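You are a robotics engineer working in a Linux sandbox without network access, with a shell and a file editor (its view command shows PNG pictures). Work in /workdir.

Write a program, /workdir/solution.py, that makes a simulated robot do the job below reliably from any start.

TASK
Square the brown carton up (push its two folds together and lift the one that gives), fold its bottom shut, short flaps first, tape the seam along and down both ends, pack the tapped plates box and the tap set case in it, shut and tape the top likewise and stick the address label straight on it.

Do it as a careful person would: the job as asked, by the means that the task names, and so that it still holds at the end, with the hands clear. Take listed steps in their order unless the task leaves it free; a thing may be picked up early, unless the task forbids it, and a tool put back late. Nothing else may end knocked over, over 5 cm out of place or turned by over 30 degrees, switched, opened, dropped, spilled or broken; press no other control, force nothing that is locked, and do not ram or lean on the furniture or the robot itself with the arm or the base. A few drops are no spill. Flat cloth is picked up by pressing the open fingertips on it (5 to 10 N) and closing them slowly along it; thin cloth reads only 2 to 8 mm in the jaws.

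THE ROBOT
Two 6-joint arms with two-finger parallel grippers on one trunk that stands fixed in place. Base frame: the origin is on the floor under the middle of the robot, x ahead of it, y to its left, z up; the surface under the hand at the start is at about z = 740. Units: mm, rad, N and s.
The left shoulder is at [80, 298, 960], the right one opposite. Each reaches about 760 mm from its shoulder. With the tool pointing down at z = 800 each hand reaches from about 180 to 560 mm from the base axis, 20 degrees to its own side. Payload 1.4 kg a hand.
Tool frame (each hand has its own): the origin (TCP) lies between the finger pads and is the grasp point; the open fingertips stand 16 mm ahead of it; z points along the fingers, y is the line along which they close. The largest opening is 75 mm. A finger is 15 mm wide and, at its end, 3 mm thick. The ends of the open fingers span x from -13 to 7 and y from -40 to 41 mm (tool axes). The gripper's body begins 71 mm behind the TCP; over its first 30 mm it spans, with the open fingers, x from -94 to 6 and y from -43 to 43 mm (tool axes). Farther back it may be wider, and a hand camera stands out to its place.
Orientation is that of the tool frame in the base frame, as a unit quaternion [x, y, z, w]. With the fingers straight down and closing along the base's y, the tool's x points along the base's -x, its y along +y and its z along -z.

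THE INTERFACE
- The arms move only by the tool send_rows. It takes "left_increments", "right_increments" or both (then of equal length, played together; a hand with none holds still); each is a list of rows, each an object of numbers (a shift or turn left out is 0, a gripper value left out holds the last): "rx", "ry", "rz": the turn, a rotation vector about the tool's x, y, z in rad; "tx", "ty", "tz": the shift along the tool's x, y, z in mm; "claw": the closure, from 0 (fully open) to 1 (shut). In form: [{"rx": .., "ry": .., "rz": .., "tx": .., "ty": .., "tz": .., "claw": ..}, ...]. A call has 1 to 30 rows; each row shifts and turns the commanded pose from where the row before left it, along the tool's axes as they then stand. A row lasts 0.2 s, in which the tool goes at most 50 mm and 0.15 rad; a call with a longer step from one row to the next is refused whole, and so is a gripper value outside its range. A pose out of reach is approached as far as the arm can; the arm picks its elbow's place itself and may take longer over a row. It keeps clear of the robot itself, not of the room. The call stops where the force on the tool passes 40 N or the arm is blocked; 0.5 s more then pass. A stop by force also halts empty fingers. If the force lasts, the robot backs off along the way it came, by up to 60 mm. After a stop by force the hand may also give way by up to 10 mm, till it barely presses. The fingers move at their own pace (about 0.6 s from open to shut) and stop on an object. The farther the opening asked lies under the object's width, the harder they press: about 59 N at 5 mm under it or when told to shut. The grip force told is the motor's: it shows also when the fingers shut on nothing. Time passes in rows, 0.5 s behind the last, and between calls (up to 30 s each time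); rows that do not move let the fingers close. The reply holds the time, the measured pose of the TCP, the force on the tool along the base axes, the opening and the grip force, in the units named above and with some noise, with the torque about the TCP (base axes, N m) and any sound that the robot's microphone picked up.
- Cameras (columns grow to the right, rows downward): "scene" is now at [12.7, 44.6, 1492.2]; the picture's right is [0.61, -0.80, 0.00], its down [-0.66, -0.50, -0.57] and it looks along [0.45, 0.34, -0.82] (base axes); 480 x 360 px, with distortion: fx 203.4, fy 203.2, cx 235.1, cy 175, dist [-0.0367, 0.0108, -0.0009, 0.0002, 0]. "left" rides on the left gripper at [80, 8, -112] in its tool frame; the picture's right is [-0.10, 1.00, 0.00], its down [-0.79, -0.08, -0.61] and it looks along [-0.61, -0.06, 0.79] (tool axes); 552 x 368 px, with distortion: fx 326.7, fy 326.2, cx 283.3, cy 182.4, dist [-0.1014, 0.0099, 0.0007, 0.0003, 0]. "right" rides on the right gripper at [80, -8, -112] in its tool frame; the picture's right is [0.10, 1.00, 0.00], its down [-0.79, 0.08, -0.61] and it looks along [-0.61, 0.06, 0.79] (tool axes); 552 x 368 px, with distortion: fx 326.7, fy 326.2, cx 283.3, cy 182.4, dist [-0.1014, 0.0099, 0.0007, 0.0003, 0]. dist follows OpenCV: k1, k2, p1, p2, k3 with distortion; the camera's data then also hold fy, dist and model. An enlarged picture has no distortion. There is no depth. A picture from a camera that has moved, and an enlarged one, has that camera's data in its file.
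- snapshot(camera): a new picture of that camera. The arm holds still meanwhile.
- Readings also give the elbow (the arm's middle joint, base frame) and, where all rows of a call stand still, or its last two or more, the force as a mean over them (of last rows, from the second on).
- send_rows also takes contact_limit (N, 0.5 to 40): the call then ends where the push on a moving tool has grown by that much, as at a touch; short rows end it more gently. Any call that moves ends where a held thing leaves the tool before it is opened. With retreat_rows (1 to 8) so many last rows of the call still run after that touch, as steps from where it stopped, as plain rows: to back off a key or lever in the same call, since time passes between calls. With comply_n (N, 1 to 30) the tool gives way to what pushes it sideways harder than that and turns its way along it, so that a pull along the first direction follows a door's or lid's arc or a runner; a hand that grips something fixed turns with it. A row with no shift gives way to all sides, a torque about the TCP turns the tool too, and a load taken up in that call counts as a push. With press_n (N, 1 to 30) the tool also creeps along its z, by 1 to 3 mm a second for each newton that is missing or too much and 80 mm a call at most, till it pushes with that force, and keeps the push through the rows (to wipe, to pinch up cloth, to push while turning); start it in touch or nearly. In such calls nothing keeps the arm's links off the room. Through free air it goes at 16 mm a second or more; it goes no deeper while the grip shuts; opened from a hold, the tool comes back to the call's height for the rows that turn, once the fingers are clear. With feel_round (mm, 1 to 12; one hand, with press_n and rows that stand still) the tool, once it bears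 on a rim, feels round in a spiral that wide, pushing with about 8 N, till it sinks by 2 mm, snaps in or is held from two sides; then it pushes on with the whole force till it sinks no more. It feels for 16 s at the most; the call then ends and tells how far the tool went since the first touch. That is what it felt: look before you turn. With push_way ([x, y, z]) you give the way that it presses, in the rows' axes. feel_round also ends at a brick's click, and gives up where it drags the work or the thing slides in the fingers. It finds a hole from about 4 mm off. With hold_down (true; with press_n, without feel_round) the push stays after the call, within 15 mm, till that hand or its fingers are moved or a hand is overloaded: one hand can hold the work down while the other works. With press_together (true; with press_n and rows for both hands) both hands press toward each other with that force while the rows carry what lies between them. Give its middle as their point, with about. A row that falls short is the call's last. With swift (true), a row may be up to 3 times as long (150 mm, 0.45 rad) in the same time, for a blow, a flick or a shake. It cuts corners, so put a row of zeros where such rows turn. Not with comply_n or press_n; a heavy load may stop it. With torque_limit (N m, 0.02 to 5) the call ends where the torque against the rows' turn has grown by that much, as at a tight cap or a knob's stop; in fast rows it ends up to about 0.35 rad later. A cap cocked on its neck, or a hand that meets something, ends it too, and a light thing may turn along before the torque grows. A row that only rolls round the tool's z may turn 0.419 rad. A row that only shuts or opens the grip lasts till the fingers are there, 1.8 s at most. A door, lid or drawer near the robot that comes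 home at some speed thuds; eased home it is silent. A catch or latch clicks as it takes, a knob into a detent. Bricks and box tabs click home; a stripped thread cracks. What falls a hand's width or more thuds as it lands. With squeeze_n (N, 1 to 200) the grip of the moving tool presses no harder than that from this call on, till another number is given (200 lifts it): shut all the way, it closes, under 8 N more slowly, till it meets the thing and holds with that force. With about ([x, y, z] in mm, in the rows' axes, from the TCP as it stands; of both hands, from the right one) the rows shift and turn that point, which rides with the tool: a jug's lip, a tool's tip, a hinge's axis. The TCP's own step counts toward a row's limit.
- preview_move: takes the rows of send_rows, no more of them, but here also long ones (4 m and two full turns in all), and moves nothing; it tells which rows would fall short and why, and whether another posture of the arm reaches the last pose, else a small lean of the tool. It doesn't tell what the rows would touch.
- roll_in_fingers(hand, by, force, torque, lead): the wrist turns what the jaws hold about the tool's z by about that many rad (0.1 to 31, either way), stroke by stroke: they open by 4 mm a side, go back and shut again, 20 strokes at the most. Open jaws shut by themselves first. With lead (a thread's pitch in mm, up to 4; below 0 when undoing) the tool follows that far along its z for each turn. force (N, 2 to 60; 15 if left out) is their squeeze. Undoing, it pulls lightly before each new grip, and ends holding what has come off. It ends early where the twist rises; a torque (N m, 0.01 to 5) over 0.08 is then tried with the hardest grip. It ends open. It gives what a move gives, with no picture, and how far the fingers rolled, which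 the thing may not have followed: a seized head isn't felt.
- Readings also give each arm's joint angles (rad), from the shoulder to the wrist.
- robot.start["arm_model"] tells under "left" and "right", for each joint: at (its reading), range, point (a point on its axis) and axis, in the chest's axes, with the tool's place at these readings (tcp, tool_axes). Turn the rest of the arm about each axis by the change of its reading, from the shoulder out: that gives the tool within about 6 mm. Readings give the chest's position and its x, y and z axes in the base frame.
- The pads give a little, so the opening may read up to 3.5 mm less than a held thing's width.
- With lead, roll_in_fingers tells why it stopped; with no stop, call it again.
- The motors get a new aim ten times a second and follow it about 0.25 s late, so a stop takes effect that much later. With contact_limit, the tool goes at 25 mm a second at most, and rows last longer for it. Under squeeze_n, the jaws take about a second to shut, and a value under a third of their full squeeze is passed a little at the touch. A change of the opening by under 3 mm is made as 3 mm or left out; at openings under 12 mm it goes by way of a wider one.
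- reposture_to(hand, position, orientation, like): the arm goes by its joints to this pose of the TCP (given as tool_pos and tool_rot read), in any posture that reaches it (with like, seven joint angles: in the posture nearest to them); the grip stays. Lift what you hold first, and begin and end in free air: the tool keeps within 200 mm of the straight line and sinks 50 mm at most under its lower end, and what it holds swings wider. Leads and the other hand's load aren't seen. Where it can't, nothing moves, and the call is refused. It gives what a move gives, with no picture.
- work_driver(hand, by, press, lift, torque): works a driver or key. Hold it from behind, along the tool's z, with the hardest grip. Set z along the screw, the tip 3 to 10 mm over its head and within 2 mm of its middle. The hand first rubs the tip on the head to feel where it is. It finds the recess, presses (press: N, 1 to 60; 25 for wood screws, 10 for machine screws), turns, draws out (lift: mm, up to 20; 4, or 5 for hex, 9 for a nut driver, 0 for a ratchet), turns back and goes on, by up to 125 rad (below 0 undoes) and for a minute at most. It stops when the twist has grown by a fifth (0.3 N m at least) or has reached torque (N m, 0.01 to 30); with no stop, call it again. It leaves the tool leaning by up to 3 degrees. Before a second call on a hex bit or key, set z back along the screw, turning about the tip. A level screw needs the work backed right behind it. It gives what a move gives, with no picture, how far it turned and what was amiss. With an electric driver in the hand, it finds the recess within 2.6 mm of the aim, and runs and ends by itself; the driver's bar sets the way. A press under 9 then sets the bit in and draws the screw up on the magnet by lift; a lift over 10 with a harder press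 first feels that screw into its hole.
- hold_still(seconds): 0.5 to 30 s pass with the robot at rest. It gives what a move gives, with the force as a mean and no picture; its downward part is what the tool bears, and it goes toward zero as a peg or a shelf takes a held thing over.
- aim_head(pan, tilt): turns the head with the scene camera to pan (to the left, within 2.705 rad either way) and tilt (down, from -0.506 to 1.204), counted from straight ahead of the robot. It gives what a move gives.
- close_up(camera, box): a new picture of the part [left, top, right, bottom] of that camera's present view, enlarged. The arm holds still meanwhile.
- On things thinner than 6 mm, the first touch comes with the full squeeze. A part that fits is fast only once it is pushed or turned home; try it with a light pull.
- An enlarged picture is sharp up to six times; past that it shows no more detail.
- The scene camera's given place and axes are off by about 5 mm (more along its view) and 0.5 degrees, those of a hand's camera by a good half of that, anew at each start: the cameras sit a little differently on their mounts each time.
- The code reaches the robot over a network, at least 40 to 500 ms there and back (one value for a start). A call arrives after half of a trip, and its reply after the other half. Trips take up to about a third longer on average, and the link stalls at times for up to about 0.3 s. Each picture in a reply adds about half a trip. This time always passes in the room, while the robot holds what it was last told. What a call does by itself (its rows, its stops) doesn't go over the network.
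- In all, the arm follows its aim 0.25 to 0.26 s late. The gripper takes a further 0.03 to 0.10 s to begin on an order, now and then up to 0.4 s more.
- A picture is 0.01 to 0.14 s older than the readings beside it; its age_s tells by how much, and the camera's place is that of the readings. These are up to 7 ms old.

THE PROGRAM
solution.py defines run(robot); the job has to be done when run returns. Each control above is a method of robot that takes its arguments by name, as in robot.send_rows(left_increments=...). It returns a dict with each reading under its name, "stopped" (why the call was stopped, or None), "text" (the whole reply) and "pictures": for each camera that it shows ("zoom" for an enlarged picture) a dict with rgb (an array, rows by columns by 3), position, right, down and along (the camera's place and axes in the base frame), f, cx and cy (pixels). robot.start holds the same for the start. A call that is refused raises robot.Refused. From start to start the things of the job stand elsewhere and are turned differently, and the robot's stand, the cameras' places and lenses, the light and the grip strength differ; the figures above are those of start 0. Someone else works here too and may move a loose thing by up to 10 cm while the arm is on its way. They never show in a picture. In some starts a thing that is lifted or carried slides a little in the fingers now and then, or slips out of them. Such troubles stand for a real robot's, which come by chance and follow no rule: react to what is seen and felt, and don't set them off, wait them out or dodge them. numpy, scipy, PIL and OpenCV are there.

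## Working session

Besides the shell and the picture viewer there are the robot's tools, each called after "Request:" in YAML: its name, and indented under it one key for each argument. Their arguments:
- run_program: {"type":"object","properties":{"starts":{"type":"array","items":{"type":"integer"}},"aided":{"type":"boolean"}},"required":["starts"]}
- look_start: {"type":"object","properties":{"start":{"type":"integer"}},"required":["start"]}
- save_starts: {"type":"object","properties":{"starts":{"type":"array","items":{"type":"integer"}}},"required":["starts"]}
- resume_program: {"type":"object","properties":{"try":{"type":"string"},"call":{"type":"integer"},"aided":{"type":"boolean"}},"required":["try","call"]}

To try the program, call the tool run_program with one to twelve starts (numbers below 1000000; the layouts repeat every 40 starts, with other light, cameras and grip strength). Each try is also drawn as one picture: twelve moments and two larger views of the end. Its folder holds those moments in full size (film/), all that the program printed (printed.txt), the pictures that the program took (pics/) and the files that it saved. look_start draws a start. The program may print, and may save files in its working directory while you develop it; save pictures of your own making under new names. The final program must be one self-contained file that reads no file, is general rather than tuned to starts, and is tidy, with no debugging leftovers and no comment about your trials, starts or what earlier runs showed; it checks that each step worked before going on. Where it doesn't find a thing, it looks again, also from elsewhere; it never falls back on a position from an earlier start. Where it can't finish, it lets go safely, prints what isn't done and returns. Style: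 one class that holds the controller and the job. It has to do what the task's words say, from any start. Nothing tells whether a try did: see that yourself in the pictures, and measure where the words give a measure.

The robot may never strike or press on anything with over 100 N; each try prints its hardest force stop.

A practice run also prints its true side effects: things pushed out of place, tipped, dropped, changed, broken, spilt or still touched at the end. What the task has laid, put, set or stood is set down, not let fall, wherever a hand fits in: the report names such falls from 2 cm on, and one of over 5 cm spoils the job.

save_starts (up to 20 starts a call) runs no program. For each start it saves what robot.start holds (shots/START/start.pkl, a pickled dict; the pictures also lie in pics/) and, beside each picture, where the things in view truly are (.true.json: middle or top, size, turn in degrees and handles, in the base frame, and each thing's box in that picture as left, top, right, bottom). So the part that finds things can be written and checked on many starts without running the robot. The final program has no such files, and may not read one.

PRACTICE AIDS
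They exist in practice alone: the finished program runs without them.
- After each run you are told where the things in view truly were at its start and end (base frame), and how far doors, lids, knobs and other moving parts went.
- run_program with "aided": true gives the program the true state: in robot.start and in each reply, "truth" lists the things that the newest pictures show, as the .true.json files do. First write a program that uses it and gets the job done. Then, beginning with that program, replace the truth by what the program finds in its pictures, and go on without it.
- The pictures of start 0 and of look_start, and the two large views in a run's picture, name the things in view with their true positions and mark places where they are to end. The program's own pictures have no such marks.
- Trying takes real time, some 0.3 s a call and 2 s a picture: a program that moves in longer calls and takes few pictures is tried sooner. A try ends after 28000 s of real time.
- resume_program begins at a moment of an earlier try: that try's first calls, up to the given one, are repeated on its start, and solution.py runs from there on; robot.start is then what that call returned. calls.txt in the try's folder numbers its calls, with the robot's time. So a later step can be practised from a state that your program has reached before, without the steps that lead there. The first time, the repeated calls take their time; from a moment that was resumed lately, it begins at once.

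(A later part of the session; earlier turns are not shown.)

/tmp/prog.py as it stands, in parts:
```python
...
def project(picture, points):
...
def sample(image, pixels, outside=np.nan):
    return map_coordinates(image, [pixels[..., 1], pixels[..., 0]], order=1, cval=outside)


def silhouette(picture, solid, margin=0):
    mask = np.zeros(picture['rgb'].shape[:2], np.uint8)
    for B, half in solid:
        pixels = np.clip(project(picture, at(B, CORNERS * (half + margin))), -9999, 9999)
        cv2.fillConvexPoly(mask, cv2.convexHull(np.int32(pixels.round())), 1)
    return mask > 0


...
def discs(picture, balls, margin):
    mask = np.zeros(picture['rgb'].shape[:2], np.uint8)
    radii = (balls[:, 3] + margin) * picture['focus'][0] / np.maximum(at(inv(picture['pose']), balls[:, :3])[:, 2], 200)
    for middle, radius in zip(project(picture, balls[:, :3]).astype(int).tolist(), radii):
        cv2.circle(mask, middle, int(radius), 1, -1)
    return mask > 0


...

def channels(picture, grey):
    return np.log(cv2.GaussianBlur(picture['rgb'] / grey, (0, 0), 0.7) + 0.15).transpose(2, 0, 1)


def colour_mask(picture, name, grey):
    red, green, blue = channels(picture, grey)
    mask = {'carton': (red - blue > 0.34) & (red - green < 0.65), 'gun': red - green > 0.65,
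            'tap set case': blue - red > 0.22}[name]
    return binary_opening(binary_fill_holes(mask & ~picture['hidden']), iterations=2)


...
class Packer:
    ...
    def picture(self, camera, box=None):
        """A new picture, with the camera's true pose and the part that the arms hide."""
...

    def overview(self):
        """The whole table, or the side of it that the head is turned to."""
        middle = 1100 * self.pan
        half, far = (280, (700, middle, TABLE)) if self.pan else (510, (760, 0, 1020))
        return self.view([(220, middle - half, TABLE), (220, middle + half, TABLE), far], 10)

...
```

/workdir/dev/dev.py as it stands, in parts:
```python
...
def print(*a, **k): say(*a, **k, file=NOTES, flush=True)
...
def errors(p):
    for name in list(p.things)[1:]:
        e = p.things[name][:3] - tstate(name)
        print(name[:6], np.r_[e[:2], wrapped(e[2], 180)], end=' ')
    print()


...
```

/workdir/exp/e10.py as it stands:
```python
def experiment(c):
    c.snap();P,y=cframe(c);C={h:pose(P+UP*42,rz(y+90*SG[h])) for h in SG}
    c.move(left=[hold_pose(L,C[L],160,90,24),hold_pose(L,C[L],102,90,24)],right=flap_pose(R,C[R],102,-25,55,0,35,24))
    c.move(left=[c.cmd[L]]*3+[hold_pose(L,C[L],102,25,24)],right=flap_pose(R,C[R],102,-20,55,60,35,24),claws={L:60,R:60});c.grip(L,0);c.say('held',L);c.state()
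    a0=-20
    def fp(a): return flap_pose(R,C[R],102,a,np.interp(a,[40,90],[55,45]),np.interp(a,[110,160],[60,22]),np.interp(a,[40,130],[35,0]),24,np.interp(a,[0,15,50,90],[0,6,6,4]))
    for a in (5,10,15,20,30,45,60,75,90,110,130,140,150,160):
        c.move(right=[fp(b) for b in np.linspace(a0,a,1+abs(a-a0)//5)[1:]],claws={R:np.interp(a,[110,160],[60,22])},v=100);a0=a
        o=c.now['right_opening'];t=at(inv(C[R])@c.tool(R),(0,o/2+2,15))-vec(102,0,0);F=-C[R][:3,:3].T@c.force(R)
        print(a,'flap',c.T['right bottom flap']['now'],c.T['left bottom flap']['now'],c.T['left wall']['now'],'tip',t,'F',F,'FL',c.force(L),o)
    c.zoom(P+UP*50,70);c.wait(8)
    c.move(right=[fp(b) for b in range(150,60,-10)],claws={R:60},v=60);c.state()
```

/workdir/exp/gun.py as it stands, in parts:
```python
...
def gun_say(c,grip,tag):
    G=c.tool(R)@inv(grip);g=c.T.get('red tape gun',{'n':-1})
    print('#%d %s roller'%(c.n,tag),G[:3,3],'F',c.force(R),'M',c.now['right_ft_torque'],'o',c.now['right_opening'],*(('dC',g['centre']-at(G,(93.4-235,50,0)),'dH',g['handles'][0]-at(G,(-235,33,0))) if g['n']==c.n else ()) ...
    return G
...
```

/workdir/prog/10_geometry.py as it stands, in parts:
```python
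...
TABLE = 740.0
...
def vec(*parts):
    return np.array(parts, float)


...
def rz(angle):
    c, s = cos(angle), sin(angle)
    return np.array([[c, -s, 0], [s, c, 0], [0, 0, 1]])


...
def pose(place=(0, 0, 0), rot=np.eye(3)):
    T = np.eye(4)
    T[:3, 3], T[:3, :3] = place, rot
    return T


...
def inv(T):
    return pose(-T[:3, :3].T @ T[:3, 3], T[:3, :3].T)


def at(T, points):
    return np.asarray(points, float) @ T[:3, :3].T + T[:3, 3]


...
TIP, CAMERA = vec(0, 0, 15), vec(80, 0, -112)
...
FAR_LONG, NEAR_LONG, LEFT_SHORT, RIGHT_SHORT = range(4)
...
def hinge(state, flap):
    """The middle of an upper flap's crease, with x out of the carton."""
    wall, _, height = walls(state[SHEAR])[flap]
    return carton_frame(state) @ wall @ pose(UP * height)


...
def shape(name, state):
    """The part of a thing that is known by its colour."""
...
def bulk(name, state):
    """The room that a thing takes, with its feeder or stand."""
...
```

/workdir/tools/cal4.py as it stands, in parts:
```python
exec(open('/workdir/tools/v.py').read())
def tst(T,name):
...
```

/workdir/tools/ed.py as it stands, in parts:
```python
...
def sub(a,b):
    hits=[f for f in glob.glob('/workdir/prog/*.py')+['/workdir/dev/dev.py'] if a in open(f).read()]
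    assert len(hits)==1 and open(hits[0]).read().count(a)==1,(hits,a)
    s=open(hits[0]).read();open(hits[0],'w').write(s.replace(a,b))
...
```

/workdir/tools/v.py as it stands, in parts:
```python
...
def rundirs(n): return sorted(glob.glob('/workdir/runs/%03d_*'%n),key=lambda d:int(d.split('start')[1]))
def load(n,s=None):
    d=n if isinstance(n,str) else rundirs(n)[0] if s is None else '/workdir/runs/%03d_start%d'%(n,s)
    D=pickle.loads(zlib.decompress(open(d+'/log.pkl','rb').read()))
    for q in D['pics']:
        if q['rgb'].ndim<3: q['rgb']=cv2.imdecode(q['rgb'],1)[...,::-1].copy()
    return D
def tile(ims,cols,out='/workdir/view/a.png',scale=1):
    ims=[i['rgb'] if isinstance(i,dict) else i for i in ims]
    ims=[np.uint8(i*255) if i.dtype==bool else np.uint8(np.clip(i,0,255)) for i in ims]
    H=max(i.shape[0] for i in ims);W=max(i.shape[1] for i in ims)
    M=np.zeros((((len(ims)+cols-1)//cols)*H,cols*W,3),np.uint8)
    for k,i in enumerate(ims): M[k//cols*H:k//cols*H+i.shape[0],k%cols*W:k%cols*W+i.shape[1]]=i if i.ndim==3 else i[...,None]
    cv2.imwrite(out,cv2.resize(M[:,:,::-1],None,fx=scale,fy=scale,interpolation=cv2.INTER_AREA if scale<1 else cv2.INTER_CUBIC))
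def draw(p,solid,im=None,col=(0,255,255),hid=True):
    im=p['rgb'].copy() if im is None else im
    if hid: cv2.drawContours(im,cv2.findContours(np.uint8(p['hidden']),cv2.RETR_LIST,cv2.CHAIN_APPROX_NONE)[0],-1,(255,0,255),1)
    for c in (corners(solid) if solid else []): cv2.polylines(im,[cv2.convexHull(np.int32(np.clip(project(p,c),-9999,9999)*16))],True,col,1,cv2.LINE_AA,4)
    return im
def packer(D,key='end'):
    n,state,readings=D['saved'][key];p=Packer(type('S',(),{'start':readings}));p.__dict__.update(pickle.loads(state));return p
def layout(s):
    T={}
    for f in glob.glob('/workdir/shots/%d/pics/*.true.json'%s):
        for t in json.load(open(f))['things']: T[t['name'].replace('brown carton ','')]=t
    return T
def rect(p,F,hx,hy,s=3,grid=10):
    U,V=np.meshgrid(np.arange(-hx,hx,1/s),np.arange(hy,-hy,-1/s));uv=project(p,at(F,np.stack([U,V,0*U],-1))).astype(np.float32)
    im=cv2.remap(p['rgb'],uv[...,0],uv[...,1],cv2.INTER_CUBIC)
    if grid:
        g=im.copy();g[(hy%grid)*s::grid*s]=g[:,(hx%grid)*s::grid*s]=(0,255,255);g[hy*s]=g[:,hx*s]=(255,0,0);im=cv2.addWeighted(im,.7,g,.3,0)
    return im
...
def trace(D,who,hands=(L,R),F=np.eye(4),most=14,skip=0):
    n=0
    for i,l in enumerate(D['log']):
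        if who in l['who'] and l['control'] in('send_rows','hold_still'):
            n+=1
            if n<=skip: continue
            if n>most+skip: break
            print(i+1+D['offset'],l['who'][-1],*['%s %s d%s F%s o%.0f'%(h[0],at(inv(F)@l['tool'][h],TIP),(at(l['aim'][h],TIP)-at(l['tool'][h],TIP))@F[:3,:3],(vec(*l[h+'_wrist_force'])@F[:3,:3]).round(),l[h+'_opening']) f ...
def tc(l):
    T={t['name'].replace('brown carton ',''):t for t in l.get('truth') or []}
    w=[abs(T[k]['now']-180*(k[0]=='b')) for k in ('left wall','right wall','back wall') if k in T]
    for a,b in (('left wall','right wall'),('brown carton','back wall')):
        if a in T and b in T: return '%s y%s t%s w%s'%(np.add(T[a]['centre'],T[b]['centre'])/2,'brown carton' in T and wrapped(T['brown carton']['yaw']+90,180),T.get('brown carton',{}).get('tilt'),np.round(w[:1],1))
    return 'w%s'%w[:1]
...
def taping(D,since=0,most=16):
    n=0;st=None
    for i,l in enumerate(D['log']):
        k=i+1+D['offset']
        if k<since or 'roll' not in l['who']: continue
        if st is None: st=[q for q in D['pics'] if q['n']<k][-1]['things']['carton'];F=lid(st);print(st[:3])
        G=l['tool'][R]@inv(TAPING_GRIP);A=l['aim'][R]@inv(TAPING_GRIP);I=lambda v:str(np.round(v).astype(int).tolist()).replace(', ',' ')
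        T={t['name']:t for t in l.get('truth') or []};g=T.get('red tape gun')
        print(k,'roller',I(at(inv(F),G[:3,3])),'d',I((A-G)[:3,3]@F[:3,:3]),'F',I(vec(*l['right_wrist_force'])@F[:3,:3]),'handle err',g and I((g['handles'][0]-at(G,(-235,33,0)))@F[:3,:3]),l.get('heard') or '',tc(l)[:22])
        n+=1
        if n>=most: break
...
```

```bash
cd /workdir && python3 - <<'E'
exec(open('tools/v.py').read())
for s in (20,21):
  D=load(90,s)
  a,b=D['saved'][4][0],D['saved'][5][0]
  p=packer(D,5);H=hinge(p.things['carton'],RIGHT_SHORT)
  print(s,p.things['carton'][:5],{k:v.round(1) for k,v in p.errors.items() if 'joints' in k})
  for i in range(a,b):
    l=D['log'][i]
    if l['control'] not in('send_rows','hold_still'): continue
    T={t['name'].replace('brown carton ',''):t for t in l.get('truth') or []}
    I=lambda v:str(np.round(v).astype(int).tolist()).replace(', ',' ')
    print(i+1,l['who'][-2:],'R',I(at(inv(H)@l['tool'][R],TIP)),'d',I((at(l['aim'][R],TIP)-at(l['tool'][R],TIP))@H[:3,:3]),'F',I(vec(*l['right_wrist_force'])@H[:3,:3]),'o',round(l['right_opening']),round(l['left_opening']),T.get('right bottom flap',{}).get('now'),tc(l))
E
```

```text
20 [405. -35.  57.   0.  -0.] {'left joints': array([ 1.2,  1. ,  0.3,  2.9, -2.2, -2.1]), 'right joints': array([ 0.8,  0.1, -0.2, -3.5,  0.5,  1.5])}
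247 ['approach', 'travel'] R [20 -457 94] d [5 0 1] F [0 0 1] o 60 60 -0.6 [406.5 -40.  856. ] y56.0 t90 w[88.7]
248 ['approach', 'travel'] R [20 -458 94] d [5 0 1] F [1 0 0] o 60 60 -0.6 [406.5 -40.  856. ] y56.0 t90 w[88.7]
249 ['approach', 'travel'] R [2 0 95] d [22 -458 0] F [1 1 2] o 60 60 -0.6 [406.5 -40.  856. ] y56.0 t90 w[88.7]
251 ['pinch_flaps', 'move'] R [3 2 23] d [0 -1 72] F [2 2 0] o 60 60 -0.6 [406.5 -40.  856. ] y56.0 t90 w[88.7]
252 ['pinch_flaps', 'grip'] R [3 2 22] d [0 0 3] F [0 0 0] o 60 3 -0.6 [406.  -40.5 856. ] y56.0 t90 w[88.6]
253 ['pinch_flaps', 'grip'] R [2 2 23] d [0 0 2] F [0 0 0] o 3 3 -0.2 [406.  -40.5 856.5] y56.0 t90 w[88.3]
254 ['carry_to_work', 'move'] R [1 0 23] d [2 2 2] F [0 0 2] o 3 3 0.3 [403.5 -40.5 857.5] y55.0 t90 w[90.5]
255 ['relax', 'move'] R [1 0 22] d [-1 0 3] F [1 2 6] o 3 3 0.4 [404. -40. 857.] y55.0 t90 w[90.5]
256 ['leave_flaps', 'grip'] R [1 1 21] d [0 -1 2] F [0 0 0] o 60 3 0.4 [404. -40. 857.] y55.0 t90 w[90.5]
257 ['leave_flaps', 'move'] R [0 0 93] d [0 0 -70] F [0 1 1] o 60 3 0.4 [404. -40. 857.] y55.0 t90 w[90.5]
258 ['crease_short', 'travel'] R [57 -1 49] d [-57 1 46] F [1 1 1] o 60 3 0.4 [404.  -39.5 857. ] y56.0 t90 w[90.4]
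259 ['crease_short', 'move'] R [9 8 -18] d [48 -8 68] F [5 0 8] o 59 3 21.5 [384.  -23.5 857. ] y57.0 t90 w[89.3]
260 ['crease_short', 'move'] R [10 6 -24] d [-14 -9 0] F [4 1 7] o 49 3 29.2 [385. -24. 857.] y57.0 t90 w[89.4]
261 ['crease_short', 'move'] R [13 6 -31] d [-14 -9 2] F [5 0 7] o 36 3 27.4 [385.5 -25.  857. ] y57.0 t90 w[89.4]
262 ['crease_short', 'move'] R [15 6 -35] d [-12 -7 0] F [3 0 3] o 28 3 20.2 [386.5 -25.  856.5] y57.0 t90 w[89.4]
263 ['crease_short', 'wait'] R [15 6 -35] d [-8 -6 -3] F [3 0 3] o 28 3 20.2 [386.5 -25.  856.5] y57.0 t90 w[89.4]
264 ['crease_short', 'move'] R [4 1 91] d [3 -1 -130] F [0 0 -1] o 60 3 11.8 [399.5 -36.  857. ] y57.0 t90 w[89.3]
265 ['relax', 'move'] R [3 1 91] d [-3 -1 4] F [0 -1 -1] o 60 3 11.8 [401.5 -35.  857.5] y57.0 t90 w[89.3]
266 ['leave_flaps', 'grip'] R [3 1 91] d [-3 -1 4] F [0 0 -1] o 60 60 11.8 [401. -35. 856.] y57.0 t90 w[89.3]
267 ['leave_flaps', 'move'] R [3 1 91] d [-3 -1 4] F [0 0 0] o 60 60 11.8 [401. -35. 856.] y57.0 t90 w[89.3]
21 [405. -35.  57.   0.  -0.] {'left joints': array([-0.2, -0.2, -0.1, -1.2, -1.4, -5.8]), 'right joints': array([ 0.1, -0.1, -0. ,  0.5, -1.5, -0. ])}
255 ['approach', 'travel'] R [24 -458 98] d [1 0 -3] F [1 0 1] o 60 60 -0.2 [404.5 -37.5 856. ] y57.0 t90 w[90.4]
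256 ['approach', 'travel'] R [5 -5 97] d [20 -453 -2] F [-1 -2 -1] o 60 60 -0.2 [404.5 -37.5 856. ] y57.0 t90 w[90.4]
258 ['pinch_flaps', 'move'] R [3 -7 27] d [0 3 68] F [1 1 1] o 60 60 -0.2 [404.5 -37.5 856. ] y57.0 t90 w[90.4]
259 ['pinch_flaps', 'grip'] R [4 -8 27] d [-1 3 -2] F [1 1 0] o 60 2 -0.2 [403.  -36.5 856.5] y57.0 t90 w[90.]
260 ['pinch_flaps', 'grip'] R [3 -7 28] d [0 2 -3] F [-1 -1 1] o 2 2 -0.4 [403.5 -36.5 856.5] y57.0 t90 w[89.8]
261 ['carry_to_work', 'move'] R [-1 -3 28] d [4 -1 -3] F [1 2 6] o 2 2 -0.2 [402.5 -32.5 857.5] y57.0 t90 w[90.]
262 ['relax', 'move'] R [1 -5 28] d [-1 5 -3] F [-2 -1 -2] o 2 2 -0.3 [402.  -32.  857.5] y57.0 t90 w[90.2]
263 ['leave_flaps', 'grip'] R [1 -5 29] d [-2 2 -1] F [1 0 0] o 60 2 -0.4 [402.  -32.5 857.5] y57.0 t90 w[90.2]
264 ['leave_flaps', 'move'] R [0 -1 96] d [-1 -2 -68] F [0 2 1] o 60 2 -0.4 [402.5 -32.5 857.5] y57.0 t90 w[90.1]
265 ['crease_short', 'travel'] R [62 -61 136] d [-62 61 -41] F [-1 -2 -1] o 60 2 -0.4 [402.5 -32.  857.5] y57.0 t90 w[89.9]
266 ['crease_short', 'travel'] R [59 -3 50] d [3 -56 83] F [-1 -1 1] o 60 2 -0.4 [402.5 -32.  857.5] y57.0 t90 w[89.9]
267 ['crease_short', 'move'] R [-11 -4 -21] d [68 4 70] F [-1 1 4] o 60 2 118.6 [398.5 -30.  856.5] y57.0 t90 w[90.4]
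268 ['crease_short', 'move'] R [-7 -5 -26] d [3 1 3] F [0 1 3] o 49 2 133.0 [401.5 -32.  856.5] y57.0 t90 w[90.4]
269 ['crease_short', 'move'] R [-1 -4 -32] d [0 2 4] F [-1 1 2] o 37 2 148.1 [404.5 -34.  856.5] y57.0 t90 w[90.3]
270 ['crease_short', 'move'] R [0 -4 -36] d [3 3 1] F [-3 0 2] o 28 2 153.4 [407.5 -35.5 856.5] y57.0 t90 w[90.3]
271 ['crease_short', 'wait'] R [0 -4 -36] d [6 4 -3] F [-2 -2 2] o 28 2 153.4 [407.5 -35.5 856.5] y57.0 t90 w[90.3]
272 ['crease_short', 'move'] R [1 -2 96] d [6 2 -135] F [-2 -2 -1] o 60 2 92.6 [403.5 -32.  857. ] y57.0 t90 w[90.1]
273 ['relax', 'move'] R [0 -2 97] d [0 2 -2] F [-1 -1 -2] o 60 2 92.6 [404. -30. 857.] y57.0 t90 w[90.1]
274 ['leave_flaps', 'grip'] R [0 -2 97] d [0 2 -2] F [0 -1 -1] o 60 60 92.6 [404. -30. 856.] y57.0 t90 w[89.9]
275 ['leave_flaps', 'move'] R [0 -2 97] d [0 2 -2] F [0 1 0] o 60 60 92.6 [404. -30. 856.] y57.0 t90 w[89.9]
```

View /workdir/runs/090_start20/film.png

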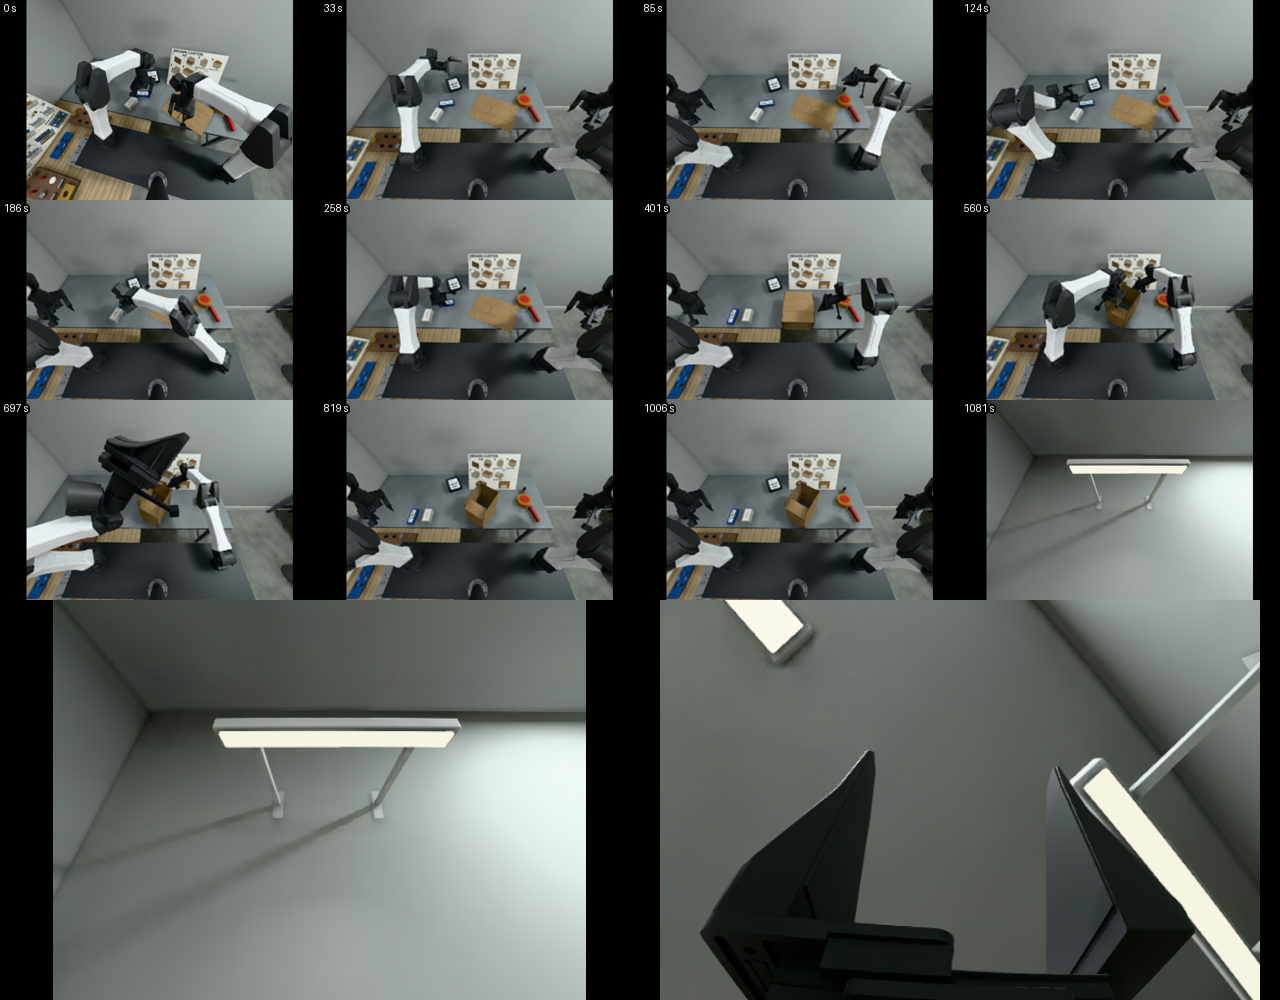

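```bash
cd /workdir && python3 - <<'E'
exec(open('tools/v.py').read())
D=load(90,25)
last=None
I=lambda v:str(np.round(v).astype(int).tolist()).replace(', ',' ')
for i in list(range(236,362)):
    l=D['log'][i]
    if l['control'] in('send_rows',): print(i+1,'>'.join(l['who'][-3:]),'L',I(at(l['tool'][L],TIP)),'R',I(at(l['tool'][R],TIP)),tc(l))
    for k,q in enumerate(D['pics']):
        if q['n']==i+1 and q.get('spots') and q['spots'][0][4][0]<30: print('    pic',k,[(I(s[1][:5]),round(s[2],2)) for s in q['spots']])
E
```

```text
    pic 110 [('[403 -56 -3 90 60]', np.float64(0.84))]
238 logged>square>move L [404 111 742] R [382 -249 764] [401.  -63.5 777. ] y-4.0 t0 w[28.1]
239 logged>square>move L [405 110 743] R [390 -86 858] [406.5   8.  818.5] y-4.0 t1 w[93.5]
240 logged>square>move L [405 110 743] R [392 -34 829] [409.   34.  803.5] y-3.0 t4 w[135.]
242 logged>square>move L [405 110 743] R [388 -154 845] [406.   1. 814.] y-4.0 t0 w[90.2]
243 logged>square>move L [404 148 771] R [384 -221 862] [406.    1.  813.5] y-4.0 t0 w[89.9]
244 find>stand_clear>travel L [261 486 992] R [384 -221 862] [406.    1.  813.5] y-4.0 t0 w[89.9]
245 find>stand_clear>travel L [262 486 992] R [263 -488 993] w[89.9]
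    pic 111 [('[408 7 -3 90 -1]', np.float64(0.82)), ('[406 6 -4 90 162]', np.float64(0.54)), ('[407 8 -3 90 -1]', np.float64(0.81))]
    pic 113 [('[408 7 -3 90 0]', np.float64(0.8))]
    pic 114 [('[316 65 57 90 10]', np.float64(0.4))]
    pic 115 [('[425 10 87 90 63]', np.float64(0.71))]
    pic 116 [('[424 11 86 90 63]', np.float64(0.72))]
    pic 117 [('[426 10 87 90 63]', np.float64(0.85))]
    pic 118 [('[426 10 87 90 64]', np.float64(0.68))]
254 square>approach>travel L [386 159 844] R [263 -488 993] [402.5 -19.  811.5] y0.0 t0 w[74.2]
255 let_go>relax>move L [386 159 844] R [263 -487 992] [402.5 -19.  811.5] y0.0 t0 w[74.2]
256 attempt>let_go>grip L [386 159 844] R [264 -487 993] [402.5 -19.  811.5] y0.0 t0 w[74.2]
257 let_go>relax>move L [386 159 844] R [264 -487 993] [402.5 -19.  811.5] y0.0 t0 w[74.2]
258 attempt>let_go>grip L [386 159 843] R [264 -487 993] [402.5 -19.  811.5] y0.0 t0 w[74.1]
259 attempt>let_go>move L [386 159 843] R [264 -487 1043] [402.5 -19.  811.5] y0.0 t0 w[74.1]
260 let_go>stand_clear>travel L [386 159 843] R [262 -488 994] [402.5 -19.  811.5] y0.0 t0 w[74.1]
261 attempt>let_go>move L [385 159 892] R [262 -487 994] [402.5 -19.  811.5] y0.0 t0 w[74.1]
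262 let_go>stand_clear>travel L [262 488 993] R [262 -487 994] w[74.1]
    pic 119 [('[409 -16 80 90 66]', np.float64(0.5)), ('[455 -44 93 90 86]', np.float64(0.64)), ('[402 -17 91 90 12]', np.float64(0.63))]
    pic 121 [('[395 -23 91 90 37]', np.float64(0.72))]
    pic 122 [('[402 -27 89 90 50]', np.float64(0.57))]
    pic 123 [('[398 -26 91 90 46]', np.float64(0.64))]
    pic 124 [('[456 -46 91 90 97]', np.float64(0.63))]
    pic 125 [('[395 -23 91 90 37]', np.float64(0.73))]
    pic 126 [('[402 -17 91 90 11]', np.float64(0.64))]
273 square>approach>travel L [394 132 853] R [261 -488 993] [383.5 -29.  820.5] y0.0 t14 w[65.7]
274 let_go>relax>move L [394 132 853] R [261 -487 993] [383.5 -29.  820.5] y0.0 t14 w[65.7]
275 attempt>let_go>grip L [394 132 853] R [261 -487 993] [383.5 -29.  820.5] y0.0 t14 w[65.7]
276 let_go>relax>move L [394 132 854] R [261 -487 993] [384.5 -28.5 819. ] y1.0 t13 w[65.6]
277 attempt>let_go>grip L [394 132 854] R [261 -487 993] [397.5 -30.5 807.5] y2.0 t0 w[65.5]
278 attempt>let_go>move L [394 132 854] R [262 -487 1043] [397.5 -30.5 807.5] y2.0 t0 w[65.5]
279 let_go>stand_clear>travel L [394 132 854] R [262 -488 993] [397.5 -30.5 807.5] y2.0 t0 w[65.5]
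280 attempt>let_go>move L [394 133 902] R [262 -488 993] [397.5 -30.5 807.5] y2.0 t0 w[65.5]
281 let_go>stand_clear>travel L [262 489 994] R [262 -488 993] w[65.5]
    pic 127 [('[387 -46 92 90 43]', np.float64(0.56)), ('[374 -28 80 90 43]', np.float64(0.48)), ('[387 -46 91 90 43]', np.float64(0.56))]
    pic 129 [('[392 -18 88 90 54]', np.float64(0.53))]
    pic 130 [('[396 -19 74 90 69]', np.float64(0.43))]
    pic 131 [('[434 -36 -67 90 66]', np.float64(0.5))]
    pic 132 [('[434 -30 77 90 96]', np.float64(0.45))]
    pic 133 [('[396 -34 93 90 8]', np.float64(0.65))]
    pic 134 [('[391 -23 73 90 58]', np.float64(0.43))]
    pic 137 [('[303 185 1 90 86]', np.float64(0.45))]
    pic 138 [('[308 91 31 90 85]', np.float64(0.41))]
    pic 139 [('[290 263 7 90 86]', np.float64(0.36))]
    pic 140 [('[274 241 16 90 86]', np.float64(0.3))]
    pic 141 [('[304 154 1 90 136]', np.float64(0.42))]
    pic 142 [('[315 80 35 90 86]', np.float64(0.4))]
    pic 145 [('[424 -36 -60 90 61]', np.float64(0.49))]
    pic 146 [('[399 -24 2 90 24]', np.float64(0.8))]
    pic 147 [('[441 -40 -63 90 72]', np.float64(0.48))]
    pic 148 [('[451 -65 94 90 111]', np.float64(0.65))]
    pic 149 [('[428 -37 -62 90 64]', np.float64(0.5))]
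    pic 150 [('[399 -24 2 90 24]', np.float64(0.79))]
312 square>approach>travel L [384 125 772] R [262 -488 993] [397.5 -30.5 807.5] y2.0 t0 w[65.5]
313 square>approach>travel L [384 125 772] R [396 -210 886] [397.5 -30.5 807.5] y2.0 t0 w[65.5]
    pic 152 [('[399 -24 2 90 24]', np.float64(0.82))]
315 logged>square>move L [386 108 743] R [397 -207 850] [397.5 -30.5 807.5] y2.0 t0 w[65.5]
316 logged>square>move L [386 108 743] R [388 -34 831] [396.   31.  802.5] y2.0 t4 w[135.]
318 logged>square>move L [386 108 743] R [395 -155 845] [396.   0. 814.] y2.0 t0 w[92.2]
319 logged>square>move L [383 145 771] R [397 -222 863] [396.   0. 814.] y2.0 t0 w[92.2]
320 find>stand_clear>travel L [263 487 993] R [397 -222 862] [396.    0.  813.5] y2.0 t0 w[92.2]
321 find>stand_clear>travel L [263 487 993] R [263 -488 993] w[]
    pic 153 [('[397 6 2 90 -2]', np.float64(0.82)), ('[364 19 1 90 9]', np.float64(0.64)), ('[397 6 2 90 -3]', np.float64(0.82))]
    pic 155 [('[397 6 2 90 -3]', np.float64(0.82))]
    pic 156 [('[320 63 60 90 11]', np.float64(0.37))]
    pic 157 [('[414 9 92 90 64]', np.float64(0.71))]
    pic 158 [('[414 9 92 90 64]', np.float64(0.7))]
    pic 159 [('[414 9 92 90 64]', np.float64(0.8))]
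    pic 160 [('[425 14 91 90 72]', np.float64(0.64))]
330 tip_over>approach>travel L [332 144 810] R [263 -488 993] [396.   0. 814.] y2.0 t0 w[92.2]
331 tip_over>approach>travel L [332 144 810] R [342 -136 814] [396.   0. 814.] y2.0 t0 w[92.2]
    pic 161 [('[397 5 2 90 -3]', np.float64(0.8))]
333 stand_up>tip_over>move L [333 113 809] R [341 -107 814] [396.   0. 814.] y2.0 t0 w[92.2]
334 stand_up>tip_over>move L [332 107 811] R [340 -100 816] [396.    0.5 814. ] y2.0 t0 w[92.2]
335 stand_up>tip_over>move L [392 110 941] R [400 -97 946] [393.5  -0.5 889. ] y0.0 t91 w[92.2]
336 stand_up>tip_over>move L [391 110 911] R [400 -97 916] [395.5  -0.5 859. ] y0.0 t89 w[92.2]
337 stand_up>tip_over>move L [390 146 909] R [402 -134 915] [395.    0.5 854. ] y1.0 t88 w[91.7]
338 find>stand_clear>travel L [262 488 993] R [402 -134 915] [395.    0.5 854.5] y1.0 t88 w[91.7]
339 find>stand_clear>travel L [262 488 993] R [261 -488 992] w[]
    pic 162 [('[394 7 1 0 0]', np.float64(0.68)), ('[424 13 2 90 12]', np.float64(0.6))]
    pic 164 [('[392 -4 -59 0 15]', np.float64(0.5))]
    pic 165 [('[366 32 93 0 -1]', np.float64(0.52))]
    pic 166 [('[421 19 3 90 0]', np.float64(0.61))]
    pic 167 [('[431 7 92 90 5]', np.float64(0.79))]
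346 shove>approach>travel L [271 -16 830] R [262 -488 991] [ 361.  -147.5  854. ] y12.0 t87 w[85.8]
347 shove>approach>travel L [288 -3 808] R [262 -488 991] [ 361.  -147.5  854. ] y12.0 t87 w[85.8]
348 shove>approach>travel L [289 -3 808] R [574 10 814] [ 361.  -147.5  854. ] y12.0 t87 w[85.8]
    pic 168 [('[392 -77 86 90 5]', np.float64(0.43))]
350 find>stand_clear>travel L [261 488 994] R [574 10 814] [ 373.5 -171.   854. ] y9.0 t88 w[85.9]
351 find>stand_clear>travel L [260 489 994] R [263 -489 992] w[]
    pic 169 [('[392 -105 83 90 5]', np.float64(0.34))]
    pic 171 [('[414 -191 95 90 5]', np.float64(0.59))]
    pic 172 [('[417 -176 -2 90 5]', np.float64(0.55))]
    pic 175 [('[221 257 4 90 5]', np.float64(0.23))]
    pic 176 [('[222 231 -3 90 5]', np.float64(0.22))]
```

```bash
cd /workdir && python3 - <<'E'
exec(open('tools/v.py').read())
D=load(90,25);p=packer(D);print(p.grey)
ims=[]
for k in (111,117,162,167):
    q=D['pics'][k];st=q['spots'][0][1]
    hidden=q['hidden']|silhouette(q,bulk('gun',q['things']['gun']))|discs(q,p.drawings,4)
    q=dict(q,hidden=hidden)
    m=colour_mask(q,'carton',p.grey)
    r,g,b=channels(q,p.grey)
    ims+=[draw(q,shape('carton',st)),m,(r-b)*300+40]
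tile(ims,3,scale=.6)
E
```

```text
[105.8 103.9 100.7]
```

View /workdir/view/a.png

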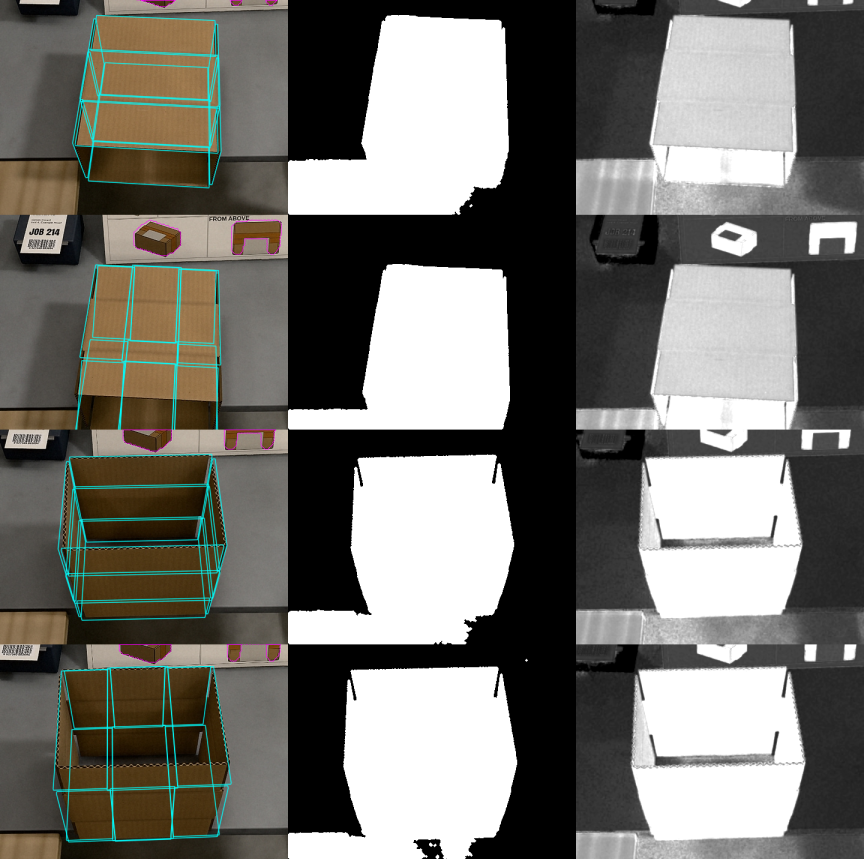

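```bash
cd /workdir && python3 - <<'E'
exec(open('tools/v.py').read())
D=load(90,24)
I=lambda v:str(np.round(v).astype(int).tolist()).replace(', ',' ')
for i in list(range(312,442)):
    l=D['log'][i]
    T={t['name']:t for t in l.get('truth') or []};g=T.get('red tape gun')
    if l['control'] in('send_rows',) and 'stand_clear' not in l['who']: print(i+1,'>'.join(l['who'][-3:]),'R',I(at(l['tool'][R],TIP)),'aim',I(at(l['aim'][R],TIP)),'F',I(l['right_wrist_force']),round(l['right_opening']),g and (I(g['handles'][0]),g['yaw'],g['tilt']))
    for k,q in enumerate(D['pics']):
        if q['n']==i+1 and q.get('spots') and q['spots'][0][4][0]<30 and max(s[2] for s in q['spots'])>.6: print('    pic',k,[(I(s[1][:5]),float(round(s[2],2))) for s in q['spots']])
E
```

```text
315 pick>approach>travel R [454 -386 831] aim [262 -488 993] F [-2 0 0] 75 ('[454 -385 769]', 2.0, 0)
    pic 121 [('[565 -360 3 0]', 0.97)]
317 take_gun>pick>move R [475 -387 754] aim [451 -388 831] F [-1 0 4] 52 ('[454 -385 769]', 2.0, 0)
318 take_gun>pick>grip R [474 -387 752] aim [475 -389 751] F [1 0 6] 22 ('[456 -383 769]', 2.0, 0)
319 take_gun>pick>move R [483 -389 787] aim [475 -389 751] F [-1 0 0] 22 ('[462 -385 769]', 2.0, 0)
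320 take_gun>put>travel R [365 -463 787] aim [481 -389 790] F [2 0 6] 21 ('[359 -483 769]', 50.0, 0)
321 take_gun>put>move R [357 -466 774] aim [364 -464 788] F [-1 4 31] 22 ('[357 -486 761]', 50.0, 8)
322 take_gun>put>move R [357 -470 780] aim [364 -465 763] F [0 3 16] 22 ('[355 -488 761]', 50.0, 8)
323 let_go>relax>move R [357 -470 780] aim [357 -470 780] F [0 3 15] 22 ('[355 -488 761]', 50.0, 8)
324 let_go>relax>move R [357 -470 780] aim [357 -470 780] F [0 3 17] 22 ('[355 -488 761]', 50.0, 8)
325 attempt>let_go>grip R [357 -470 780] aim [357 -470 780] F [0 2 15] 22 ('[355 -488 761]', 50.0, 8)
326 attempt>let_go>move R [354 -469 791] aim [357 -470 780] F [0 0 -4] 22 ('[349 -490 773]', 50.0, 1)
328 attempt>let_go>move R [472 -386 785] aim [481 -389 790] F [-2 0 0] 22 ('[452 -384 769]', 3.0, 1)
330 let_go>put>travel R [367 -460 784] aim [481 -389 790] F [2 0 12] 22 ('[363 -478 767]', 50.0, 2)
331 let_go>put>move R [362 -463 779] aim [364 -464 788] F [0 1 12] 22 ('[360 -480 761]', 50.0, 8)
    pic 122 [('[412 -30 61 0 0]', 0.9), ('[413 -30 61 0 0]', 0.88)]
    pic 123 [('[412 -30 61 0 0]', 0.91)]
    pic 141 [('[400 -392 199 180]', 0.69)]
357 let_go>relax>move R [478 -387 782] aim [481 -389 790] F [2 0 4] 22 ('[458 -384 769]', 3.0, 0)
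358 let_go>relax>move R [478 -387 782] aim [478 -388 785] F [2 0 4] 22 ('[458 -384 769]', 3.0, 0)
359 attempt>let_go>grip R [478 -387 782] aim [478 -388 785] F [2 0 4] 22 ('[458 -384 769]', 3.0, 0)
360 attempt>let_go>move R [473 -385 800] aim [478 -388 785] F [3 0 -4] 22 ('[451 -383 786]', 3.0, 3)
361 attempt>let_go>move R [473 -385 799] aim [478 -388 805] F [1 0 -4] 22 ('[451 -383 787]', 3.0, 4)
363 let_go>put>travel R [363 -462 783] aim [478 -388 805] F [2 0 4] 22 ('[359 -482 770]', 50.0, 1)
364 let_go>put>move R [356 -465 771] aim [364 -464 788] F [-1 2 30] 22 ('[357 -485 761]', 50.0, 8)
365 let_go>put>move R [357 -469 776] aim [364 -465 763] F [-1 2 18] 22 ('[355 -487 761]', 50.0, 8)
    pic 143 [('[412 -30 61 0 0]', 0.9), ('[413 -30 61 0 0]', 0.89)]
    pic 144 [('[412 -30 61 0 0]', 0.9)]
    pic 159 [('[572 -359 0 0]', 0.89)]
    pic 161 [('[401 -387 197 180]', 0.72)]
    pic 162 [('[401 -387 197 180]', 0.72)]
391 pick>approach>travel R [448 -380 823] aim [481 -389 790] F [1 0 -1] 74 ('[461 -394 769]', 8.0, 0)
    pic 164 [('[570 -357 8 0]', 0.96)]
410 let_go>relax>move R [477 -382 779] aim [481 -389 790] F [1 0 0] 74 ('[461 -394 769]', 8.0, 0)
411 let_go>relax>move R [476 -383 779] aim [479 -385 785] F [2 0 0] 74 ('[461 -394 769]', 8.0, 0)
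412 attempt>let_go>grip R [476 -383 779] aim [479 -385 785] F [0 0 -1] 74 ('[461 -394 769]', 8.0, 0)
413 attempt>let_go>move R [477 -384 836] aim [479 -385 785] F [0 1 0] 74 ('[461 -394 769]', 8.0, 0)
415 attempt>let_go>move R [477 -387 784] aim [481 -389 790] F [1 0 1] 74 ('[461 -394 769]', 8.0, 0)
417 let_go>put>travel R [437 -461 782] aim [481 -389 790] F [1 0 -1] 74 ('[461 -394 769]', 8.0, 0)
418 let_go>put>move R [438 -461 758] aim [441 -464 789] F [0 0 1] 74 ('[461 -394 769]', 8.0, 0)
419 let_go>put>move R [438 -462 743] aim [441 -464 764] F [-1 0 0] 74 ('[461 -394 769]', 8.0, 0)
420 put>release>grip R [438 -462 743] aim [440 -465 751] F [0 0 0] 74 ('[461 -394 769]', 8.0, 0)
421 put>release>move R [437 -461 797] aim [440 -465 751] F [-1 0 0] 74 ('[461 -394 769]', 8.0, 0)
    pic 178 [('[412 -29 61 0 0]', 0.9), ('[413 -30 61 0 0]', 0.89)]
    pic 179 [('[412 -29 61 0 0]', 0.9)]
    pic 183 [('[574 -353 8 0]', 0.94)]
434 pick>approach>travel R [458 -394 831] aim [262 -488 993] F [-1 1 0] 74 ('[461 -394 769]', 8.0, 0)
    pic 187 [('[569 -356 8 0]', 0.98)]
436 take_gun>pick>move R [483 -393 755] aim [458 -395 831] F [-1 -1 4] 52 ('[461 -394 769]', 8.0, 0)
437 take_gun>pick>grip R [482 -393 753] aim [483 -394 751] F [1 0 3] 22 ('[462 -392 769]', 7.0, 0)
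438 take_gun>pick>move R [484 -393 786] aim [483 -394 751] F [0 0 -5] 22 ('[464 -392 799]', 7.0, 1)
439 take_gun>put>travel R [360 -467 787] aim [488 -393 790] F [2 -1 -4] 22 ('[355 -486 800]', 50.0, 0)
440 take_gun>put>move R [362 -467 764] aim [364 -464 788] F [-1 0 -3] 22 ('[356 -486 778]', 49.0, 1)
441 take_gun>put>move R [359 -468 754] aim [364 -465 763] F [1 1 6] 22 ('[355 -486 769]', 49.0, 1)
442 put>release>grip R [360 -468 753] aim [361 -466 751] F [1 -1 4] 42 ('[353 -484 769]', 49.0, 0)
```

```bash
cd /workdir && python3 - <<'E'
exec(open('tools/v.py').read())
ims=[]
for d in rundirs(87)+rundirs(90):
    D=load(d);n=D['saved'][1][0]
    q=[q for q in D['pics'] if q['n']<=n and 'overview' in D['log'][q['n']-1]['who'] and 'survey' in D['log'][q['n']-1]['who']][-1]
    p=packer(D,1)
    im=rect(q,pose((330,0,TABLE),rz(-90)),520,130,1,0);im[130]=(0,255,255);im[180]=(255,255,0)
    cv2.putText(im,'%s %s'%(d[-2:],p.things['leaflet'].round()),(5,25),0,.8,(255,0,0),2);ims.append(im)
tile(ims,2,scale=.55)
E
```

```text
(no output)
```

View /workdir/view/a.png

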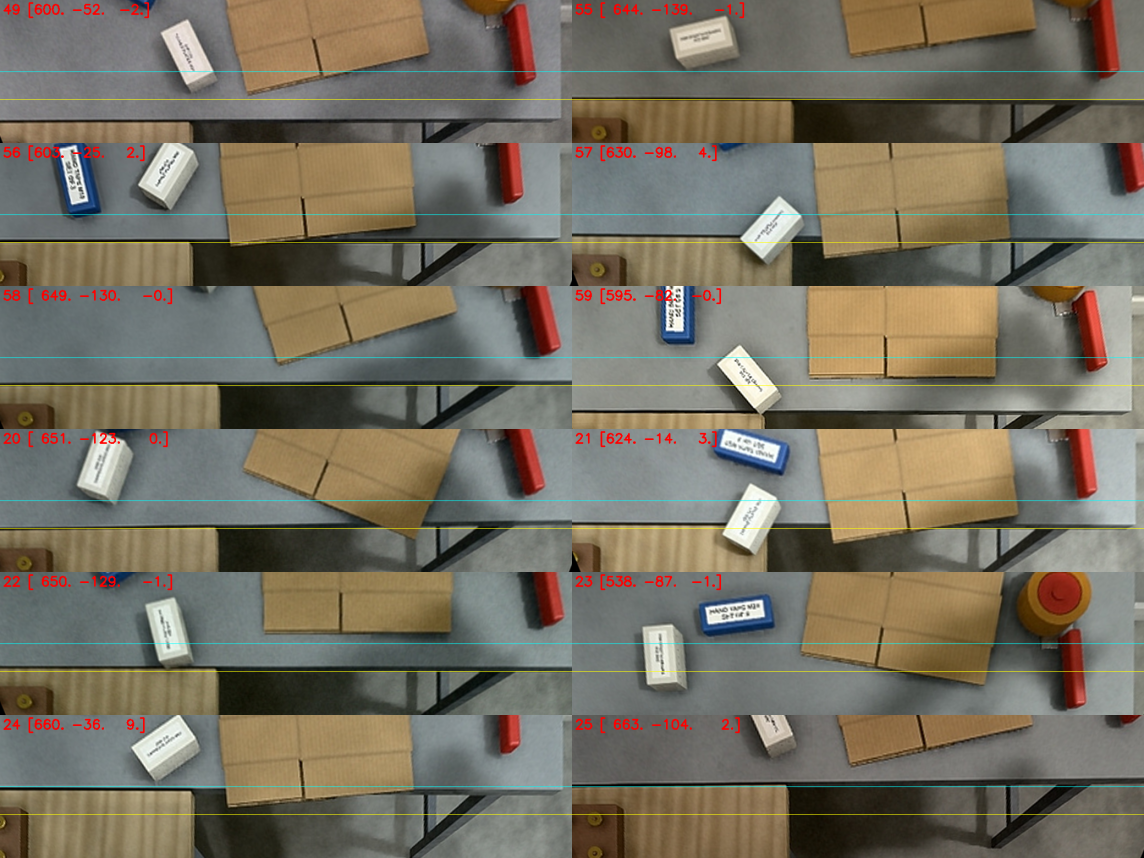

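```bash
cd /workdir
cp -r prog /workdir/dev/prog_090 && cat tools/ed.py && python3 - <<'E'
exec(open('tools/ed.py').read())
sub('''def channels(picture, grey):''','''def table_edge(picture):
    """The x of the table's near edge, where it turns dark all along; or where the picture ends, if it is nearer."""
    grid = np.stack(np.meshgrid(np.arange(200, 420, 2), np.arange(-440, 500, 20), TABLE), -1)[:, :, 0]
    light = sample(np.log(picture['rgb'][..., 2] + 15.0), project(picture, grid))
    steps = np.median(np.nan_to_num(light[:, 4:] - light[:, :-4]), 0)
    return grid[0, 2 + np.argmax(np.maximum(steps, 0.15)), 0]


def channels(picture, grey):''')
E
python3 - <<'E'
exec(open('tools/v.py').read())
for d in rundirs(87)+rundirs(90):
    D=load(d);n=D['saved'][1][0]
    o=[]
    for q in [q for q in D['pics'] if q['n']<=n and D['log'][q['n']-1]['who'][-5:-3]==['survey','overview']]:
        grid = np.stack(np.meshgrid(np.arange(200, 420, 2), np.arange(-440, 500, 20), TABLE), -1)[:, :, 0]
        light = sample(np.log(q['rgb'][..., 2] + 15.0), project(q, grid))
        steps = np.median(np.nan_to_num(light[:, 4:] - light[:, :-4]), 0);k=steps.argmax()
        o.append((float(table_edge(q)),float(steps.max().round(2)),float(np.delete(steps,range(max(k-5,0),min(k+6,len(steps)))).max().round(2))))
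    print(d[-2:],o)
E
```

```text
import glob
def sub(a,b):
    hits=[f for f in glob.glob('/workdir/prog/*.py')+['/workdir/dev/dev.py'] if a in open(f).read()]
    assert len(hits)==1 and open(hits[0]).read().count(a)==1,(hits,a)
    s=open(hits[0]).read();open(hits[0],'w').write(s.replace(a,b))
def put(code):
    """replace the def of the same name"""
    import re
    code=code.strip('\n')+'\n';head=re.match(r'( *)def (\w+)\(',code);ind=head.group(1)
    pat=re.compile(r'^%sdef %s\(.*?\n(?=\n*(?:^ {0,%d}\S|\Z))'%(ind,head.group(2),len(ind)),re.S|re.M)
    hits=[f for f in glob.glob('/workdir/prog/*.py') if pat.search(open(f).read())];assert len(hits)==1,(hits,head.group(2))
    s=open(hits[0]).read();open(hits[0],'w').write(pat.sub(lambda m:code,s,1))
49 [(236.0, 1.24, 0.02), (246.0, 1.24, 0.04), (244.0, 1.23, 0.03)]
55 [(288.0, 1.14, 0.04), (280.0, 0.95, 0.02), (282.0, 0.72, 0.03)]
56 [(280.0, 0.91, 0.03), (288.0, 0.91, 0.04), (286.0, 0.89, 0.06)]
57 [(294.0, 0.59, 0.03), (204.0, 0.09, 0.02), (204.0, 0.09, 0.03)]
58 [(284.0, 1.01, 0.03), (288.0, 1.09, 0.05), (286.0, 1.15, 0.04)]
59 [(238.0, 0.86, 0.04), (238.0, 1.3, 0.03), (236.0, 1.4, 0.05)]
20 [(296.0, 1.02, 0.03), (288.0, 0.93, 0.02), (286.0, 0.67, 0.03)]
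21 [(286.0, 0.67, 0.02), (290.0, 0.37, 0.02), (290.0, 0.44, 0.02)]
22 [(296.0, 1.05, 0.03), (292.0, 0.95, 0.03), (290.0, 1.09, 0.04)]
23 [(204.0, 0.03, 0.02), (204.0, 0.03, 0.01), (204.0, 0.03, 0.02)]
24 [(204.0, 0.63, 0.62), (330.0, 0.63, 0.03), (328.0, 0.5, 0.03)]
25 [(342.0, 1.12, 0.07), (340.0, 1.01, 0.07), (338.0, 1.01, 0.07)]
```

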